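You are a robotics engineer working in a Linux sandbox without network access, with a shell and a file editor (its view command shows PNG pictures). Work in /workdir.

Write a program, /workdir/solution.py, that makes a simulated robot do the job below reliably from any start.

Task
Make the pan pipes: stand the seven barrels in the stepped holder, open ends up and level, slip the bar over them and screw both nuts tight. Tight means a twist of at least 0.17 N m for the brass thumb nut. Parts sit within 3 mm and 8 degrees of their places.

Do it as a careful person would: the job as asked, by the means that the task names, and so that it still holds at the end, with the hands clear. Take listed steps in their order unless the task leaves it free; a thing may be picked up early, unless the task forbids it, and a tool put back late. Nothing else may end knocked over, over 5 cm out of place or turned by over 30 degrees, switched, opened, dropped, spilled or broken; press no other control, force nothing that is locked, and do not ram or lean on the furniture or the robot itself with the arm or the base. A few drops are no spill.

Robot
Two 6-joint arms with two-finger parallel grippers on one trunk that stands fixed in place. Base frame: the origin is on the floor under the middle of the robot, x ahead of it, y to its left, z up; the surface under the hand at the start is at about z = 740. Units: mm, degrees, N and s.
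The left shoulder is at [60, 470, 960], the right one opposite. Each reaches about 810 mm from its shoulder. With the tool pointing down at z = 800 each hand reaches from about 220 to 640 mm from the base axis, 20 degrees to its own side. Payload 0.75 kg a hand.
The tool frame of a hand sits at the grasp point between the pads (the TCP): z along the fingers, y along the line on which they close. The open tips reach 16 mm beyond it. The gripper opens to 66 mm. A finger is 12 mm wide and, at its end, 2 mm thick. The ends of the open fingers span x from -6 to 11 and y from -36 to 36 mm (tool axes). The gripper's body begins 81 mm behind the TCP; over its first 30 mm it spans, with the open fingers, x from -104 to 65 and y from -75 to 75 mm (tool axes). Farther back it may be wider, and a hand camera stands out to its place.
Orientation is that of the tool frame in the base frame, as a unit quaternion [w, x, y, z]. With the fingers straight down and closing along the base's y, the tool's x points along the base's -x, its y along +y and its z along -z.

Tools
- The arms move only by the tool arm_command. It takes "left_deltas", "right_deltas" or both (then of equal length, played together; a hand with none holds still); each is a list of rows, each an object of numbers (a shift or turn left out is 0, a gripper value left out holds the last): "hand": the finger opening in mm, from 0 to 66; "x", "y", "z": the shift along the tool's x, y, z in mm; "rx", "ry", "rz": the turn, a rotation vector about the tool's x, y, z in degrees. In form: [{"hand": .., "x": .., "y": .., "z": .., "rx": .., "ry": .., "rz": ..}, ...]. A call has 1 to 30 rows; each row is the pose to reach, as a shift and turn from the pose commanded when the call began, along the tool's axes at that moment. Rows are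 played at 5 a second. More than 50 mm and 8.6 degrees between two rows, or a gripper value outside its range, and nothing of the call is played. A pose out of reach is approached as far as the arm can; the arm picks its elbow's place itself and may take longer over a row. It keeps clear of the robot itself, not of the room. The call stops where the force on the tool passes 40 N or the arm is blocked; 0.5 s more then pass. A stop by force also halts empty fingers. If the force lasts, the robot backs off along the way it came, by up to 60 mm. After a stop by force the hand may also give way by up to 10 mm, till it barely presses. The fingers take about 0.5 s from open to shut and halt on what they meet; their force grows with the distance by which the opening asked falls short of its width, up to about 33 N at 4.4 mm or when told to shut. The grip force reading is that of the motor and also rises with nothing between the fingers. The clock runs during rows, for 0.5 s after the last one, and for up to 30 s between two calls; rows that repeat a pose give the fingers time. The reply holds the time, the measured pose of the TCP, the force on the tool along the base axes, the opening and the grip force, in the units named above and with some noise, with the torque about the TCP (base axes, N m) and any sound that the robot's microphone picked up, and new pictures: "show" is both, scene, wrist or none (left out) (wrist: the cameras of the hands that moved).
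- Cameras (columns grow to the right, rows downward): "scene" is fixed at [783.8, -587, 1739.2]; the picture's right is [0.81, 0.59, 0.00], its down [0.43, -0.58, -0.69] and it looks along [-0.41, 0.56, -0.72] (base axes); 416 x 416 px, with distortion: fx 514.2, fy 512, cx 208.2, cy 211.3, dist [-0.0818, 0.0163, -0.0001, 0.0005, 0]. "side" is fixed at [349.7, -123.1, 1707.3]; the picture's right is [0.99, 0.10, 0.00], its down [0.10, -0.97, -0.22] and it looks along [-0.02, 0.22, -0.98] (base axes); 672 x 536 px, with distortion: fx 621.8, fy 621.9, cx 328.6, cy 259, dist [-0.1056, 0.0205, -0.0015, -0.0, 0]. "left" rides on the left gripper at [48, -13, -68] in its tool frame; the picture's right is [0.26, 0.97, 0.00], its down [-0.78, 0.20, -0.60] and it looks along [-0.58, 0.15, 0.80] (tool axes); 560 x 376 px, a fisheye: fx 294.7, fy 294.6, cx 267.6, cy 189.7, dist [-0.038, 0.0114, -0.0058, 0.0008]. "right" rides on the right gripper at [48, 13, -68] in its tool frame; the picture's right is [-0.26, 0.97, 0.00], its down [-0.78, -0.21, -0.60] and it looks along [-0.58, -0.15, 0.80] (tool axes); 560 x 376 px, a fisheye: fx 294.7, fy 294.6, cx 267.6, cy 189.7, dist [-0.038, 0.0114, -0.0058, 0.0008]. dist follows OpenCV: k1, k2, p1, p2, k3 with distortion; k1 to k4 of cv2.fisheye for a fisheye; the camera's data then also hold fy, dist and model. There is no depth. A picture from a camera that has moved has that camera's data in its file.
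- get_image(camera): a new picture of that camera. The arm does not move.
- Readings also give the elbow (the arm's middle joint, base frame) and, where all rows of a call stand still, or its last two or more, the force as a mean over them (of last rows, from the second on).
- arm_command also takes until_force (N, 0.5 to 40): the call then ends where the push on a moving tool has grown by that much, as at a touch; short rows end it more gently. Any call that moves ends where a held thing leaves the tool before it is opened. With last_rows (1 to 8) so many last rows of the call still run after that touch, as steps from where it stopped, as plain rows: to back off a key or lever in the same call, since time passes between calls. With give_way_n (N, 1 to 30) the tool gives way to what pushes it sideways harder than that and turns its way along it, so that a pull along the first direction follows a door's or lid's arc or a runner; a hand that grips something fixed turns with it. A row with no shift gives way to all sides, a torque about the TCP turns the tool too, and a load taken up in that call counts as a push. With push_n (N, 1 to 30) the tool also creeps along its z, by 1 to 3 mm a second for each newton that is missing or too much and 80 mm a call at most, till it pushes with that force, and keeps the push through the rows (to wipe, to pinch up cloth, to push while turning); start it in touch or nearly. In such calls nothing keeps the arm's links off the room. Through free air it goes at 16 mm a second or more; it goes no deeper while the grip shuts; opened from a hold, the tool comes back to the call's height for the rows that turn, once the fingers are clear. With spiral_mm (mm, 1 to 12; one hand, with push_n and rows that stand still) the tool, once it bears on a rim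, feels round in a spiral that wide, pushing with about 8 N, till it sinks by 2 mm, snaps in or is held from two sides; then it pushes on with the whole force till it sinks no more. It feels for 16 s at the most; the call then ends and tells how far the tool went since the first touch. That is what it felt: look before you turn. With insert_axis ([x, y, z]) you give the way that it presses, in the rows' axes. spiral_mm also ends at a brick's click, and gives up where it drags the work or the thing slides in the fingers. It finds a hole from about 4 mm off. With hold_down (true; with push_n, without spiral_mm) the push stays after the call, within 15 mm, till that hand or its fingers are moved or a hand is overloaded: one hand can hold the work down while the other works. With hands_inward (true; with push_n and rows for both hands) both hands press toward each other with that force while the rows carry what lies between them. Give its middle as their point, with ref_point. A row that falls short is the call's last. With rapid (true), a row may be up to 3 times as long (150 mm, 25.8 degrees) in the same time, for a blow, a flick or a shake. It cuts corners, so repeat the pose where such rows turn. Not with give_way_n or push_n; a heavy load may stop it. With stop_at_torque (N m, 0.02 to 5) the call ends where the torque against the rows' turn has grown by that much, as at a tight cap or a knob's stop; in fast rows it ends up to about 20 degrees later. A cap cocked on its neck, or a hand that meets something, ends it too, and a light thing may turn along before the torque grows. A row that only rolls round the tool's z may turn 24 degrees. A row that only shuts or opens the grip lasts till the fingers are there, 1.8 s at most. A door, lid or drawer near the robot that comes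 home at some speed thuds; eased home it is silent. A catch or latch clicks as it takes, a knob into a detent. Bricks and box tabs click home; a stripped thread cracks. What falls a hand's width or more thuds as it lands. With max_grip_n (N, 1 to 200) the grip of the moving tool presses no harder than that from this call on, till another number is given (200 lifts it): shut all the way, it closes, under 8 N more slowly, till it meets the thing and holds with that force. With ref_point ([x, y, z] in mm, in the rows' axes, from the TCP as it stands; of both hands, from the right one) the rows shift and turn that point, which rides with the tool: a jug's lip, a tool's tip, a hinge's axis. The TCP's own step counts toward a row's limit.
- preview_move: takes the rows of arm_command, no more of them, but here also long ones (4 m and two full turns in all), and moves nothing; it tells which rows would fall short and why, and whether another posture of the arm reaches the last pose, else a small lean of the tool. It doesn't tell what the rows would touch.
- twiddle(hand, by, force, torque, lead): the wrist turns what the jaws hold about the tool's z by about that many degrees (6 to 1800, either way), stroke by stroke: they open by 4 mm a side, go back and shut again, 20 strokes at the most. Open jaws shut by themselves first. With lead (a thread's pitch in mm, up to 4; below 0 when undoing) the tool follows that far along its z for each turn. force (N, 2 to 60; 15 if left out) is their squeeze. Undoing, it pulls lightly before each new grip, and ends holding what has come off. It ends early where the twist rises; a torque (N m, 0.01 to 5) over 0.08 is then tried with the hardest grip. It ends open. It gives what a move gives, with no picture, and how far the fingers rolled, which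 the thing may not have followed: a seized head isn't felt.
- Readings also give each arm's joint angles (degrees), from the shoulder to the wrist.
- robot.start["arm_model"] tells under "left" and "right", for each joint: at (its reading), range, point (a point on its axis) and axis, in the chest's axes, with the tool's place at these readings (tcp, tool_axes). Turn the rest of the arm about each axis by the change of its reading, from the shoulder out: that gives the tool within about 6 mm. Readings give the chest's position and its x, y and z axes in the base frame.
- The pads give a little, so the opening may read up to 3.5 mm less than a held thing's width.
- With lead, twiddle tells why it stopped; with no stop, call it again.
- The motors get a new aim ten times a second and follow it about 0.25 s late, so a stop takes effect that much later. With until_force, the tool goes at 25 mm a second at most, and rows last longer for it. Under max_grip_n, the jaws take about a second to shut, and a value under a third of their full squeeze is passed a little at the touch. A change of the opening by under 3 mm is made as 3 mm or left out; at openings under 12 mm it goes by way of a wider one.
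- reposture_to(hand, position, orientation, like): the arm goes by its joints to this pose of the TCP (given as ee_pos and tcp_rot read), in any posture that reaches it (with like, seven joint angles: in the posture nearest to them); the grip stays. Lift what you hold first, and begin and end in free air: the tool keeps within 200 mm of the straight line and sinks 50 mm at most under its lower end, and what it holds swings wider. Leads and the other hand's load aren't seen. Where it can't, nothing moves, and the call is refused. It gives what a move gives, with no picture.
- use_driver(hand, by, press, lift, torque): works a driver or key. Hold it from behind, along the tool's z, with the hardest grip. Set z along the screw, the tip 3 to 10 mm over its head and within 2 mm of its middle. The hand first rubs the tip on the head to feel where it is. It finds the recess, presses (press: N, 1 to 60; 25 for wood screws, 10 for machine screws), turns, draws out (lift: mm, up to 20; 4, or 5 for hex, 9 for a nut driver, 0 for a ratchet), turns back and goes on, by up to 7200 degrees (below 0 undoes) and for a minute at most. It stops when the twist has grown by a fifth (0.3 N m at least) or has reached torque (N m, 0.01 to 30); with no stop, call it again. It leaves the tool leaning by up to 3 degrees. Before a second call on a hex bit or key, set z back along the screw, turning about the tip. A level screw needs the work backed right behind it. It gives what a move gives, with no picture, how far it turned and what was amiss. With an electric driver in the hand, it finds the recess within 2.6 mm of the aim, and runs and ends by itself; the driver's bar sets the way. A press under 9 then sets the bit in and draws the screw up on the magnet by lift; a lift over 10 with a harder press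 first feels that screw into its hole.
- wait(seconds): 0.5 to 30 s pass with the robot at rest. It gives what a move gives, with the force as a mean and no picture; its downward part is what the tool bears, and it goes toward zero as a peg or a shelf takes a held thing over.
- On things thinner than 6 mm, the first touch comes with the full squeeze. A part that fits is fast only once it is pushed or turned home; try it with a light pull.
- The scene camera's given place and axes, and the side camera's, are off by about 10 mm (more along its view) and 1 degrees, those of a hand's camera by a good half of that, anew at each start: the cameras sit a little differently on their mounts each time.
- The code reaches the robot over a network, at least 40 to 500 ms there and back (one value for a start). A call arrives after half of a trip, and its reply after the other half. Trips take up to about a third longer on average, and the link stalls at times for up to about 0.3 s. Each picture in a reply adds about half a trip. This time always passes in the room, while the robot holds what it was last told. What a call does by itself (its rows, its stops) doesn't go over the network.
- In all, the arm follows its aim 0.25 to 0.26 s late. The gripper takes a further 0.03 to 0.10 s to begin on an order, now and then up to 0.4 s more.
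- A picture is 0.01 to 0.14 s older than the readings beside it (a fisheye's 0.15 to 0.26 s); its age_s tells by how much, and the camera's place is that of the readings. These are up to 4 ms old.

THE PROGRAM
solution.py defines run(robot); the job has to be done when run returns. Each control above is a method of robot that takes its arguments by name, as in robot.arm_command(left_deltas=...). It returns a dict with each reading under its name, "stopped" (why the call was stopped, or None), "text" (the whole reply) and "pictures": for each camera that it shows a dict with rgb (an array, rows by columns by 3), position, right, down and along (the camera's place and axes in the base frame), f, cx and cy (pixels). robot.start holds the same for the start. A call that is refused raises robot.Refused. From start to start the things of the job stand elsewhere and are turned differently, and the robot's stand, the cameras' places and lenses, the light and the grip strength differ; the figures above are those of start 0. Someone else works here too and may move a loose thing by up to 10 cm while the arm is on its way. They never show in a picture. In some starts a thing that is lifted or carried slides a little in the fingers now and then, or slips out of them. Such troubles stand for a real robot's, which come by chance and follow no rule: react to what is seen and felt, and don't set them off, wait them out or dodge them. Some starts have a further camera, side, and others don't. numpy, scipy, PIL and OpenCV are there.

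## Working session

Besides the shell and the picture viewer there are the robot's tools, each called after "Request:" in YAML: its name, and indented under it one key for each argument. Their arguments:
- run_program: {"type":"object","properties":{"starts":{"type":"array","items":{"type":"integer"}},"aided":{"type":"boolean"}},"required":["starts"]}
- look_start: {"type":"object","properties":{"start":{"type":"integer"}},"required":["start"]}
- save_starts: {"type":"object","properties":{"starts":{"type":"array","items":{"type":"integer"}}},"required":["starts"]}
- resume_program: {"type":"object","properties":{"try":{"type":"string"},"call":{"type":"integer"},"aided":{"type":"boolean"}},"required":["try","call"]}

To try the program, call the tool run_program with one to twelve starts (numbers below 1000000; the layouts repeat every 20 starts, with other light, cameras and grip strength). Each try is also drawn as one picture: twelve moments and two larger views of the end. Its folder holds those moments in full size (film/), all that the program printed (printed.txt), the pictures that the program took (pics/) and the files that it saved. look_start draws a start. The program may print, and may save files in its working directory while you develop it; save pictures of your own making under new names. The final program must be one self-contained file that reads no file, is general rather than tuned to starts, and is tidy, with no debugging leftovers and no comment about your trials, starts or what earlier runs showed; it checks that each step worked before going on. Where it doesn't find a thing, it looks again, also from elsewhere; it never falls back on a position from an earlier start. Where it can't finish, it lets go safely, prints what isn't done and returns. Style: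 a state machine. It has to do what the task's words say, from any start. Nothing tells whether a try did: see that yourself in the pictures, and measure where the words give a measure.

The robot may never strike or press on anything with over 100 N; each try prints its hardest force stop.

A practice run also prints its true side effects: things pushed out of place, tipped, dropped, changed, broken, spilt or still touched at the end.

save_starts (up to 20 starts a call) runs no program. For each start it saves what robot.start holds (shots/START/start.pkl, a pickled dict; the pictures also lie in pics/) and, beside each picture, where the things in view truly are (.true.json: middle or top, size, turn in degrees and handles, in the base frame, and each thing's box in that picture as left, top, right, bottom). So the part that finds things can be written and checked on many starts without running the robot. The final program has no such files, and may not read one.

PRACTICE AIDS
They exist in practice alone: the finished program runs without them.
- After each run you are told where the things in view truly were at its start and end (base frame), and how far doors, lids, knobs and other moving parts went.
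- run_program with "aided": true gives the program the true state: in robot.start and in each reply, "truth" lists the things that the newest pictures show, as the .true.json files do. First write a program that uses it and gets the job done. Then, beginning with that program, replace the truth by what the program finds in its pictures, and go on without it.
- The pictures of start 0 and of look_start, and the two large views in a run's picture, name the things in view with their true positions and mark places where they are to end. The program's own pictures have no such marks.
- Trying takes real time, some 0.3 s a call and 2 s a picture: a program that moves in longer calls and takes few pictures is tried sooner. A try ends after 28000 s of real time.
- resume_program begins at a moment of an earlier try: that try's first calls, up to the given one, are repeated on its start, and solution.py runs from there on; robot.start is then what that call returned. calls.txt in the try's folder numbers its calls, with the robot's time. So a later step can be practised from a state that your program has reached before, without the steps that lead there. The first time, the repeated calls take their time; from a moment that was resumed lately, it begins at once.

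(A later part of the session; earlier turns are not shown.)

```bash
cd /workdir && cat exp/dev.py exp/lib.py tmp/sum.sh tmp/k2.py tmp/ed.py; ls runs | tail -20
```

```text
import pickle, time, sys, os, traceback
np.set_printoptions(suppress=True,precision=1,linewidth=220)
class Stream(list):
    def __init__(s,name): s.f=open(name,'wb')
    def append(s,x):
        pickle.dump(x,s.f); s.f.flush()
        if isinstance(x,tuple): list.append(s,(x[0],x[1],{k:v for k,v in x[2].items() if k!='pictures'}))
def unstream(name):
    f=open(name,'rb'); out=[]
    while True:
        try: out.append(pickle.load(f))
        except (EOFError,pickle.UnpicklingError): return out[0] if len(out)==1 and isinstance(out[0],list) else out
class Rec:
    """records calls"""
    def __init__(s,robot): s._r=robot; s.start=robot.start; s.Refused=robot.Refused; s.log=Stream('log.pkl'); s.log.append(('start',{},robot.start)); s.base=0; s.t=robot.start['time_s']
    def n(s): return s.base+len(s.log)-1
    def __getattr__(s,name):
        if name.startswith('_'): raise AttributeError(name)
        f=getattr(s._r,name)
        def g(**k):
            if s.t-s.start['time_s']>CAP or time.time()-T0>REALCAP: raise KeyboardInterrupt
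            o=f(**k); s.log.append((name,k,o)); s.t=o.get('time_s',s.t)
            if 'reach' in o.get('text','') : print('   !reach', s.n(),[l[:200] for l in o['text'].split('\n') if 'reach' in l])
            if o.get('stopped'): print('   !stopped', s.n(), o['stopped'][:120])
            for key in o:
                if 'sound' in key or 'heard' in key or 'micro' in key: print('   !sound',s.n(),key,o[key])
            return o
        return g
def overlay(world,arm,view,wanted,name,s=2):
    names,E,_=world.edges(arm,view,wanted)
    im=cv2.resize(np.clip((view.rgb[...,::-1]/255)**.8*270,0,255).astype(np.uint8),None,fx=s,fy=s,interpolation=cv2.INTER_CUBIC)
    if len(E.point):
        off,ok=E.search(view,np.full(len(E.point),4.))
        for p,n,o,k in zip(E.pixel,E.normal,off,ok):
            a=tuple(((p+.5)*s-.5).round().astype(int))
            cv2.circle(im,a,1,(0,255,0) if k and abs(o)<.8 else (0,0,255),-1)
    cv2.imwrite(name,im,[cv2.IMWRITE_JPEG_QUALITY,80])
def P(T): return f'{T[:3,3]} z{T[:3,2]*57.3}'
def TH(T): return f'th{math.acos(np.clip(-T[2,2],-1,1))/DEG*(-1 if T[2,0]>0 else 1):.0f} az{math.atan2(-T[0,1],T[1,1])/DEG:.0f}'
_fit=World.fit
def fit(s,arm,view,wanted,rounds=3):
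    m=_fit(s,arm,view,wanted,rounds); s.marks=m; s.allmarks={**getattr(s,'allmarks',{}),**m}; return m
World.fit=fit
JOB=[]
def truth_of(job,name):
    tr=job.robot.log[-1][2].get('truth') or []
    b=[t for t in (job.robot.start.get('truth') or [])+tr if 'board' in t['name']]
    if not b or name is None: return ''
    b=np.array(b[-1]['centre'],float); b[2]=740; key='nut' if 'nut' in name else 'brown bar' if name=='bar' else name+' felt'
    c=apply(job.world.pose_of(name),PIECES[name].middle); ts=[t for t in tr if key in t['name']]
    if not ts: return ''
    t=min(ts,key=lambda t:np.linalg.norm(np.array(t['centre'])-b-c)); return f"| est-true {c-(np.array(t['centre'])-b)} tilt {tilt_of(job.world.pose_of(name))/DEG:.0f}/{t['tilt']}"
_obs=World.observe
def observe(s,arm,view,wanted,rounds=3):
    a=arm.tool(); s.allmarks={}; b=pickle.dumps((s,arm)); r=_obs(s,arm,view,wanted,rounds); n=arm.robot.n(); d=difference(a,arm.tool()); job=JOB[0]; ref={k for k,(c,v) in s.allmarks.items() if c>=12 and k not in r[0]}
    SNAP.append(dict(n=n,side=arm.side,name=job.name,wanted=list(wanted),before=b,after=pickle.dumps((s,arm))))
    print(f'  look {n} {arm.side[0]} {TH(arm.tool())} d',d[:3],np.degrees(d[3:]),' '.join(f'{k}:{c}/{v:.2f}' for k,(c,v) in sorted(s.allmarks.items()) if k in('board','holder','fingers',job.name) or v<.7),'REFUTED '+str(ref) if ref else '',truth_of(job,job.name) if job.name and job.part.known else '')
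    overlay(s,arm,view,wanted,f'o{n:04d}_{arm.side}.jpg'); return r
World.observe=observe
_re=Crew.recheck
def recheck(s,moves,pivot):
    a=s.world.pose_of(s.name); p,g,m=_re(s,moves,pivot); print(f'      recheck {s.name} gain {g:.3f} match {m:.2f} d',apply(p,pivot)-apply(a,pivot),f'{np.linalg.norm(difference(a,p)[3:])/DEG:.1f}deg', ('hand '+str(apply(inv(s.part.pose),PAD))+' %.1f'%(math.atan2(s.part.pose[0,2],-s.part.pose[2,2])/DEG)) if s.part.arm else P(s.part.pose)); return p,g,m
Crew.recheck=recheck
_rp=resting_pose
def resting_pose(*a):
    t=time.time(); p=_rp(*a); m=''
    if p is not None:
        pa=[x.patch(a[1]) for x in a[0]]; e,c,h=sum(x.score(p) for x in pa); m=f'{P(p)} match {e/c:.2f} holes {h/c:.3f} stray {sum(np.maximum(x.evidence,0).mean() for x in pa)/e-1:.2f}'
    print(f'      resting {time.time()-t:.1f}s spot',a[1],m); return p
_ease=Arm.ease; TR=[]
def ease(s,point,shift,urge):
    _ease(s,point,shift,urge); TR.append((apply(s.tool(),point),s.robot.log[-1][2][s.side+'_force'][2]))
Arm.ease=ease
_desc=Arm.descend
def descend(s,point,goal,tol=np.inf):
    TR.clear(); g=apply(s.tool(),point)-goal; ok=_desc(s,point,goal,tol)
    print('      descend',s.robot.n(),'%.1f'%ok,'(%.1f %.1f %.0f)'%tuple(g),' '.join('(%.1f %.1f %.0f|%.0f)'%(*(p-goal),f) for p,f in TR)); return ok
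Arm.descend=descend
_glide=Arm.glide
def glide(s,poses,lead,**k):
    n=s.robot.n()
    try: _glide(s,poses,lead,**k)
    finally:
        job=JOB[0]; o=s.robot.log[-1][2]; w,x,y,z=o[s.side+'_tcp_rot']; R=Rotation.from_quat([x,y,z,w]).as_matrix()
        tr=[(t['centre'],t['tilt']) for c in s.robot.log[n-s.robot.base+1:] for t in c[2].get('truth') or [] if 'holder' in t['name']]
        print(f"      glide {len(poses)} torque {-R[:,2]@o[s.side+'_moment']:.2f} F {o[s.side+'_force']} w {s.width} height {job.nut_height():.1f} turns {job.turns[job.name]:.1f}",TH(s.tool()),'pad',apply(s.tool(),PAD)-job.on_stud(0),tr)
Arm.glide=glide
def wrap(name):
    f=getattr(Job,name)
    def g(s,*a,**k):
        print(f'== {name} {s.name} call {s.robot.n()} t {s.robot.t:.0f} real {time.time()-T0:.0f}'); STATES.append(dict(n=s.robot.n(),state=name,job=pickle.dumps(s))); return f(s,*a,**k)
    g.__name__=name; setattr(Job,name,g)
for _n in 'wake survey choose search pick carry lay insert reach_nut stroke inspect recover give_up leave'.split():
    if _n!='choose': wrap(_n)
Arm.__getstate__=lambda s:{k:v for k,v in vars(s).items() if k not in('robot','view')}
Job.__getstate__=lambda s:{k:v for k,v in vars(s).items() if k!='robot'}
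Node.__getstate__=lambda s:{k:v for k,v in vars(s).items() if k!='solids'}
for _c in [v for v in list(globals().values()) if isinstance(v,type) and v.__module__==__name__]:
    _c.__module__='__main__'; setattr(sys.modules['__main__'],_c.__name__,_c)
def revive(w):
    for n,p in w.parts.items(): p.solids=PIECES[n].solids if n in PIECES else globals()[n+'_solids']()
T0=time.time()
RESUME=None; CAP=2400; REALCAP=3000
def run(robot):
    global SNAP,STATES
    robot=Rec(robot); SNAP=Stream('snaps.pkl'); STATES=Stream('states.pkl')
    try:
        if RESUME:
            st=[s for s in unstream(f'/workdir/runs/{RESUME[0]}/states.pkl') if s['n']==RESUME[1]][-1]
            job=pickle.loads(st['job']); job.robot=robot; robot.base=RESUME[1]; open('base.txt','w').write(str(RESUME[1])); revive(job.world)
            for a in job.arms:
                a.robot=robot
                if a.side in robot.start['pictures']: a.view=View(robot.start['pictures'][a.side])
            JOB.append(job); Job.wake=lambda s:getattr(s,st['state'])
        else:
            job=Job(robot); JOB.append(job)
        job.run(); print('END t',robot.t,'calls',robot.n(),'real %.0f'%(time.time()-T0))
    except KeyboardInterrupt: print('CAPPED t',robot.t)
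    except Exception: print(traceback.format_exc())
    print('\n'.join(['.'*60]*60))
import sys,pickle,os
for f in ('geo','kin','track','kit','world','arm','blob','plan'): exec(open(f'/workdir/src/{f}.py').read())
np.set_printoptions(suppress=True,precision=2,linewidth=200)
import __main__
def unstream(name):
    f=open(name,'rb'); out=[]
    while True:
        try: out.append(pickle.load(f))
        except (EOFError,pickle.UnpicklingError): return out[0] if len(out)==1 and isinstance(out[0],list) else out
def load(d):
    L=unstream(d+'/log.pkl'); S=unstream(d+'/snaps.pkl')
    off=0
    if os.path.exists(d+'/base.txt'): off=int(open(d+'/base.txt').read())
    for s in S:
        n=s['n']-off
        while s['side'] not in L[n][2]['pictures']: n-=1
        s['view']=View(L[n][2]['pictures'][s['side']])
    return L,S
def P(T): return f'{T[:3,3]} z{T[:3,2]*57.3}'
exec(open('/workdir/exp/dev.py').read().split('def overlay')[1].split('_fit=')[0].join(['def overlay','']))
def fresh(b):
    w,a=pickle.loads(b)
    for n,p in w.parts.items():
        p.solids=barrel_solids(n) if n in BARRELS else nut_solids() if 'nut' in n else globals()[n+'_solids']()
    return w,a
_fit=World.fit
def fit(s,*a,**k):
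    s.marks=_fit(s,*a,**k); return s.marks
World.fit=fit
def marks(w): return ' '.join(f'{k}:{c}/{v:.2f}' for k,(c,v) in sorted(w.marks.items()))
#!/bin/bash
# short trace
for r in "$@"; do echo "#### $r"; grep -v "^\.\.\." runs/$r/printed.txt | grep -v '^  look\|^      \|^== \(recover\|carry\|insert\|stroke\|pick\|search\|reach\)' | cut -c1-150 | uniq -c | sed 's/^ *//' ; done
exec(open('/workdir/exp/lib.py').read())
run=sys.argv[1]; L=unstream(f'runs/{run}/log.pkl')
for n in range(int(sys.argv[2]),int(sys.argv[3])+1):
    name,k,o=L[n]
    if name!='arm_command': print(n,name); continue
    s='left' if 'left_deltas' in k else 'right'; rows=k[s+'_deltas']; row=rows[-1]
    tr=[(t['name'][:9],t['centre'],t.get('tilt')) for t in o.get('truth') or [] if any(x in t['name'] for x in sys.argv[4:])]
    print(n,s[0],len(rows),np.array([row[x] for x in ('x','y','z','rx','ry','rz')]).round(0),row.get('hand',''),'p',np.array(o[s+'_ee_pos']),'q',np.array(o[s+'_joint angles'])[[0,1,3,4,5,6]],'F',o[s+'_force'],o[s+'_moment'],o[s+'_grip_width'],o[s+'_grip_force'],(o['stopped'] or '')[8:60],tr)
def sub(f,a,b):
    f='/workdir/'+f; s=open(f).read(); assert s.count(a)==1,(f,a,s.count(a)); open(f,'w').write(s.replace(a,b))
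018_start17
019_start3
020_start3
021_start3
022_start3
022_start5
023_start3
023_start5
024_start3
024_start5
025_start0
025_start2
025_start3
025_start4
026_start1
026_start10
026_start11
026_start17
026_start2
026_start9
```

```bash
cd /workdir && for r in 026_start2 026_start9 026_start10; do echo "### $r"; awk '/^== /{p=($2=="insert" && $4=="nut")} p' runs/$r/printed.txt | grep -v '^\.\.\.' | cut -c1-260 | head -48; done
```

```text
### 026_start2
== insert left nut call 307 t 758 real 613
      descend 310 0.1 (0.8 -1.4 17) (-1.0 0.5 9|-0) (-1.0 0.6 -1|-1) (-0.1 -0.1 -1|-0)
  look 311 l th-1 az90 d [0.4 0.1 0.1] [-0.  -0.1 -0. ] board:294/0.93 fingers:104/0.88 holder:4/0.00 left nut:104/0.77  | est-true [ 0.5 -1.3 -0.3] tilt 1/3
      recheck left nut gain 0.003 match 0.86 d [ 0.  0. -0.] 4.1deg hand [-1.6  0.   2.7] 0.7
      descend 311 0.3 (0.3 0.1 -1) 
      descend 314 inf (0.3 0.1 9) (2.7 -1.2 7|8) (2.7 -1.6 6|10) (2.6 -1.7 6|10)
  look 315 l th-4 az90 d [-0.3 -0.   0.2] [-0.  0.  0.] bar:40/0.68 board:286/0.93 fingers:109/0.87 holder:7/0.14 left nut:103/0.52  | est-true [ 0.3 -0.9 -1. ] tilt 3/8
      recheck left nut gain 0.015 match 0.91 d [-0.   0.   0.5] 4.1deg hand [-1.7  0.1  1.8] 0.9
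left nut: it did not go in
== insert left nut call 318 t 776 real 637
      descend 321 inf (0.3 1.4 20) (1.4 1.1 20|7) (1.8 0.6 18|12) (1.4 0.7 18|12)
  look 322 l th-3 az60 d [-0.1  0.2  0.1] [ 0. -0.  0.] bar:52/0.12 board:162/0.96 fingers:108/0.97 holder:22/0.00 left nut:111/0.25 REFUTED {'left nut', 'holder', 'bar'} | est-true [ 0.4 -0.3 -1.9] tilt 2/10
      recheck left nut gain 0.073 match 0.91 d [-0.   0.1  2. ] 0.0deg hand [-1.8  0.1  1.9] 1.2
      descend 325 inf (1.3 0.9 18) (1.5 0.8 18|14) (1.7 0.8 18|12) (1.6 0.8 18|16)
left nut: it would not line up
== insert left nut call 328 t 790 real 662
      descend 331 inf (0.5 0.2 17) (-0.6 0.1 17|7) (1.4 -0.2 17|14) (1.0 -0.1 17|16)
  look 332 l th-3 az45 d [-0.4  0.  -0.1] [0.1 0.1 0. ] bar:84/0.10 board:201/0.84 fingers:106/0.99 holder:22/0.18 left nut:111/0.39 REFUTED {'left nut', 'holder', 'bar'} | est-true [ 0.6 -0.2 -3.5] tilt 3/9
      recheck left nut gain 0.102 match 0.90 d [-0.1  0.1  4. ] 8.2deg hand [-1.8  0.1  1.9] 1.2
  look 332 l th-3 az45 d [ 0.  -0.  -0.1] [ 0.  0. -0.] bar:84/0.10 board:199/0.84 fingers:105/0.99 holder:22/0.23 left nut:120/0.58 REFUTED {'holder', 'bar'} | est-true [ 0.8 -0.3 -0.8] tilt 10/9
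left nut: it slid in the fingers
== insert left nut call 335 t 803 real 684
      descend 339 inf (5.7 7.4 18) (4.0 6.5 16|2) (2.6 0.1 16|9) (1.8 0.4 16|11) (1.4 0.9 16|13)
  look 340 l th-12 az61 d [-0.4 -0.1 -0.2] [-0.  0.  0.] bar:44/0.34 board:218/0.94 fingers:108/0.96 holder:4/0.25 left nut:116/0.54 REFUTED {'bar'} | est-true [ 0.9 -0.3 -1.1] tilt 3/3
      recheck left nut gain 0.003 match 0.91 d [-0.  0. -0.] 2.1deg hand [-3.   0.2 -0.2] 11.3
      descend 343 inf (0.9 0.9 16) (1.1 0.6 16|15) (2.7 0.2 15|17) (3.9 0.2 16|20)
left nut: it would not line up
== insert left nut call 346 t 820 real 712
      descend 350 inf (-2.0 -2.6 18) (-1.5 0.4 16|4) (-0.8 0.2 15|11) (-0.5 0.0 15|15) (-0.9 -0.0 15|17)
  look 351 l th-13 az61 d [-0.3  0.1  0.1] [ 0. -0. -0.] bar:44/0.20 board:226/0.94 fingers:104/0.96 holder:3/0.00 left nut:123/0.77 REFUTED {'bar'} | est-true [ 0.9 -0.  -0.6] tilt 3/2
      recheck left nut gain 0.003 match 0.91 d [0.  0.1 0.5] 0.0deg hand [-3.1  0.2 -0.1] 13.5
      descend 354 inf (-1.1 0.3 15) (-1.0 0.2 15|19) (0.0 0.0 15|22) (1.7 -0.5 16|22)
left nut: it would not line up
== insert left nut call 357 t 837 real 739
      descend 360 inf (-1.1 -2.6 19) (-2.7 -2.4 18|7) (-2.4 -2.5 18|14) (-1.9 -2.7 18|16)
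  look 361 l th-15 az60 d [-0.   0.2 -0.1] [-0.  0. -0.] bar:44/0.36 board:234/0.91 fingers:105/0.96 holder:12/0.42 left nut:124/0.61 REFUTED {'holder', 'bar'} | est-true [ 0.2  0.1 -1. ] tilt 2/9
      recheck left nut gain 0.000 match 0.85 d [0. 0. 0.] 0.0deg hand [-2.7  0.2  0.8] 15.0
      descend 364 inf (-2.0 -2.7 18) (-1.9 -2.7 18|19) (-2.0 -2.7 18|20) (-2.5 -2.5 18|20)
left nut: it would not line up
== insert left nut call 367 t 852 real 765
      descend 370 inf (1.5 2.3 20) (0.2 2.4 20|9) (0.3 1.9 19|16) (0.4 1.7 19|19)
  look 371 l th-16 az61 d [-0.1 -0.1  0.2] [-0. -0.  0.] bar:47/0.36 board:223/0.95 fingers:99/0.98 holder:4/0.00 left nut:130/0.58 REFUTED {'bar'} | est-true [ 0.4 -0.8 -0.6] tilt 2/9
      recheck left nut gain 0.000 match 0.86 d [0. 0. 0.] 0.0deg hand [-2.7  0.3  0.9] 16.1
      descend 374 inf (0.3 1.5 19) (0.6 1.2 19|21) (0.9 0.9 19|24) (0.3 0.9 19|24)
left nut: it would not line up
== insert left nut call 377 t 867 real 790
      descend 380 inf (0.0 -0.4 19) (-0.8 -0.1 19|8) (-1.0 -0.3 19|12) (-0.9 -0.4 18|17)
  look 381 l th-17 az61 d [-0.5 -0.3  0.4] [-0. -0.  0.] bar:58/0.28 board:243/0.93 fingers:106/0.97 holder:4/0.25 left nut:138/0.64 REFUTED {'bar'} | est-true [-0.3 -0.4 -0.2] tilt 2/9
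### 026_start9
== insert left nut call 238 t 632 real 511
      descend 240 0.7 (1.6 2.7 15) (-0.2 0.1 5|0) (0.2 -0.7 0|1)
  look 241 l th-2 az-135 d [-0.1  0.2  0. ] [ 0.  -0.  -0.1] board:274/0.96 fingers:123/0.84 holder:62/0.95 left nut:121/0.81  | est-true [0.2 0.5 0.4] tilt 1/1
      recheck left nut gain 0.002 match 0.83 d [ 0. -0. -0.] 2.1deg hand [ 1.  -0.   6.7] 1.4
      descend 241 0.5 (-0.4 0.3 1) 
      descend 245 inf (-0.4 0.3 11) (0.8 -0.4 8|4) (1.0 -0.5 7|10) (0.9 -0.5 7|9) (1.0 -0.6 8|11)
  look 246 l th-2 az-135 d [-0.1  0.   0.2] [-0.  -0.1  0.1] board:262/0.96 fingers:123/0.80 holder:24/0.83 left nut:121/0.80  | est-true [0.2 0.6 0.1] tilt 0/2
      recheck left nut gain 0.001 match 0.83 d [0. 0. 0.] 2.1deg hand [ 0.9 -0.   6.7] 1.5
left nut: it did not go in
== insert left nut call 249 t 649 real 531
      descend 251 0.7 (2.6 3.2 11) (0.8 1.2 4|-1) (0.6 0.3 1|-0)
  look 252 l th-2 az-135 d [ 0.  -0.2  0.1] [-0.1 -0.1  0. ] board:271/0.95 fingers:123/0.84 holder:66/0.91 left nut:121/0.81  | est-true [ 0.4 -0.   0.3] tilt 1/1
      recheck left nut gain 0.000 match 0.83 d [-0.  0.  0.] 2.1deg hand [ 0.9 -0.   6.8] 1.7
      descend 252 0.6 (0.6 0.1 1) 
      descend 255 0.5 (0.6 0.1 12) (-1.3 1.3 4|-0) (-0.1 0.6 2|2) (0.1 0.5 1|5)
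  look 256 l th-2 az-135 d [-0.1  1.  -0.1] [-0.1  0.   0.1] board:268/0.91 fingers:117/0.76 holder:77/0.90 left nut:122/0.78  | est-true [-0.3  0.5 -0.2] tilt 1/0
      recheck left nut gain 0.002 match 0.77 d [-0.  -0.   0.5] 2.1deg hand [ 0.9 -0.   6.7] 2.2
  look 258 l th-2 az-135 d [-0.2 -0.7 -0.8] [ 0.2  0.2 -0.1] board:334/0.92 fingers:148/0.85 holder:24/0.75 left nut:82/0.90  | est-true [ 0.6 -0.5 -0.5] tilt 0/0
      recheck left nut gain 0.013 match 0.73 d [0.  0.  1.5] 0.0deg [ 45.5  87.5 115.5] z[ 0.2  0.3 57.3]
== insert right nut call 386 t 1140 real 1032
      descend 391 0.9 (-2.1 1.8 17) (-1.1 1.5 11|0) (-0.2 -2.0 3|-1) (0.4 -1.4 -1|-1) (-1.1 0.2 -0|-0) (-0.9 -0.1 -1|0)
  look 392 r th-20 az-165 d [-0.2  0.  -0.3] [-0. -0. -0.] bar:145/0.69 board:393/0.93 fingers:105/0.83 holder:110/0.90 right nut:117/0.68  | est-true [ 0.7 -0.2  1. ] tilt 1/2
      recheck right nut gain 0.002 match 0.89 d [-0.5 -0.1 -0.2] 0.0deg hand [-0.7 -0.2  4.2] 19.7
      descend 393 0.7 (-1.0 -0.2 -1) (-0.6 -0.5 -1|0)
      descend 396 inf (-0.6 -0.5 9) (3.9 1.3 9|9) (3.6 1.4 9|8) (3.4 1.7 9|12)
  look 397 r th-22 az-165 d [-0.7  0.3  0.1] [-0.  -0.2  0. ] bar:129/0.60 board:404/0.93 fingers:106/0.78 holder:107/0.94 right nut:114/0.69  | est-true [ 0.2 -0.2  1.1] tilt 3/4
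      recheck right nut gain 0.012 match 0.92 d [-0.5 -0.1 -0.2] 4.1deg hand [-0.6 -0.2  4.2] 19.7
right nut: it did not go in
== insert right nut call 400 t 1165 real 1061
      descend 404 0.8 (-1.2 0.5 19) (-0.8 -0.2 15|-1) (0.4 -0.2 8|2) (0.7 -0.3 2|1) (0.7 -0.3 1|2)
  look 405 r th-21 az-164 d [-0.3  0.1 -0. ] [-0.  -0.1 -0. ] board:384/0.91 fingers:110/0.83 holder:113/0.88 right nut:118/0.69  | est-true [ 0.5 -0.4  0.6] tilt 1/2
      recheck right nut gain 0.001 match 0.91 d [-0.5 -0.1 -0.2] 0.0deg hand [-0.7 -0.2  4.1] 19.7
      descend 405 0.6 (0.6 -0.2 1) 
      descend 410 inf (0.6 -0.2 11) (0.5 -0.6 5|1) (1.3 -0.4 2|5) (1.6 -0.4 2|9) (1.5 -0.3 2|7) (1.5 -0.3 2|8)
  look 411 r th-22 az-165 d [-0.2  0.1 -0. ] [ 0.  -0.1 -0. ] bar:137/0.66 board:366/0.92 fingers:109/0.74 holder:112/0.92 right nut:118/0.81  | est-true [ 0.2 -0.5  0.6] tilt 1/0
      recheck right nut gain 0.000 match 0.96 d [0. 0. 0.] 0.0deg hand [-0.6 -0.2  4.2] 20.6
  look 413 r th-22 az-165 d [ 0.  -0.2 -0.1] [-0.   0.1  0. ] board:460/0.93 fingers:130/0.96 holder:106/0.92 right nut:81/0.85  | est-true [ 0.2 -0.3  0.5] tilt 0/0
      recheck right nut gain 0.008 match 0.94 d [0.  0.  2.5] 0.0deg [ 45.1 -88.3 116.5] z[ 0.2 -0.1 57.3]
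### 026_start10
== insert left nut call 258 t 620 real 502
      descend 260 0.7 (-0.3 0.6 13) (-0.3 0.9 3|-1) (0.5 0.4 0|-0)
  look 261 l th-14 az1 d [0.3 0.1 0.2] [-0.1 -0.  -0. ] board:262/0.92 fingers:114/0.94 holder:77/0.94 left nut:116/0.84  | est-true [-0.3 -0.4  0.4] tilt 1/2
      recheck left nut gain 0.007 match 0.87 d [ 0.4  0.  -0.6] 6.2deg hand [-0.7  0.1  5.9] 13.2
      descend 263 0.5 (0.9 0.8 0) (0.9 0.0 0|1) (-0.4 0.3 1|-1)
      descend 269 inf (-0.4 0.3 11) (1.1 -0.6 8|2) (3.8 -0.9 8|7) (0.1 0.2 2|3) (0.1 0.1 2|5) (0.2 0.2 2|7) (0.4 0.2 2|6)
  look 270 l th-14 az1 d [-0.2  0.3 -0. ] [-0.   0.   0.1] bar:101/0.47 board:310/0.96 fingers:113/0.92 holder:84/0.94 left nut:117/0.76 REFUTED {'bar'} | est-true [-0.  -0.7  0.4] tilt 0/0
      recheck left nut gain 0.009 match 0.91 d [0. 0. 0.] 8.2deg hand [-0.7  0.1  5.9] 13.7
  look 272 l th-14 az1 d [ 0.6 -0.5 -0.6] [-0. -0. -0.] board:289/0.94 fingers:141/0.96 holder:83/0.99 left nut:87/0.95  | est-true [-0.6 -0.9  0.8] tilt 0/0
      recheck left nut gain 0.007 match 0.92 d [0.  0.  0.5] 0.0deg [ 44.4  87.1 116.8] z[-0.1  0.  57.3]
== insert right nut call 381 t 1069 real 951
      descend 384 0.5 (-0.7 3.0 20) (-0.9 1.8 15|0) (0.7 -0.1 10|-1) (-0.1 -0.5 -0|1)
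  look 385 r th-11 az-165 d [ 0.3 -0.   0.1] [ 0. -0. -0.] bar:148/0.67 board:384/0.93 fingers:102/0.85 holder:100/0.90 right nut:111/0.68  | est-true [ 0.9 -0.6  0.9] tilt 1/2
      recheck right nut gain 0.006 match 0.86 d [-0.4 -0.1 -0.6] 2.1deg hand [ 0.7 -0.1  3.1] 10.5
      descend 385 0.7 (0.4 -0.6 -0) 
      descend 389 inf (0.4 -0.6 10) (1.9 -0.6 2|7) (1.4 -0.8 2|4) (1.4 -0.6 2|6) (1.5 -0.6 2|8)
  look 390 r th-12 az-165 d [-0.4  0.2  0.1] [ 0. -0. -0.] bar:138/0.60 board:374/0.89 fingers:100/0.79 holder:105/0.94 right nut:111/0.83  | est-true [ 0.7 -0.4  0.9] tilt 2/0
      recheck right nut gain 0.021 match 0.92 d [-0.9 -0.2 -0.2] 8.2deg hand [ 0.7 -0.1  3.1] 11.0
  look 392 r th-12 az-165 d [ 0.1 -0.1 -0.1] [0. 0. 0.] board:417/0.93 fingers:127/0.98 holder:110/0.95 right nut:77/0.91  | est-true [ 0.1 -0.5  0.2] tilt 0/0
      recheck right nut gain 0.003 match 0.97 d [0.  0.  0.5] 0.0deg [ 45.1 -88.5 116.2] z[ 0.1 -0.1 57.3]
```

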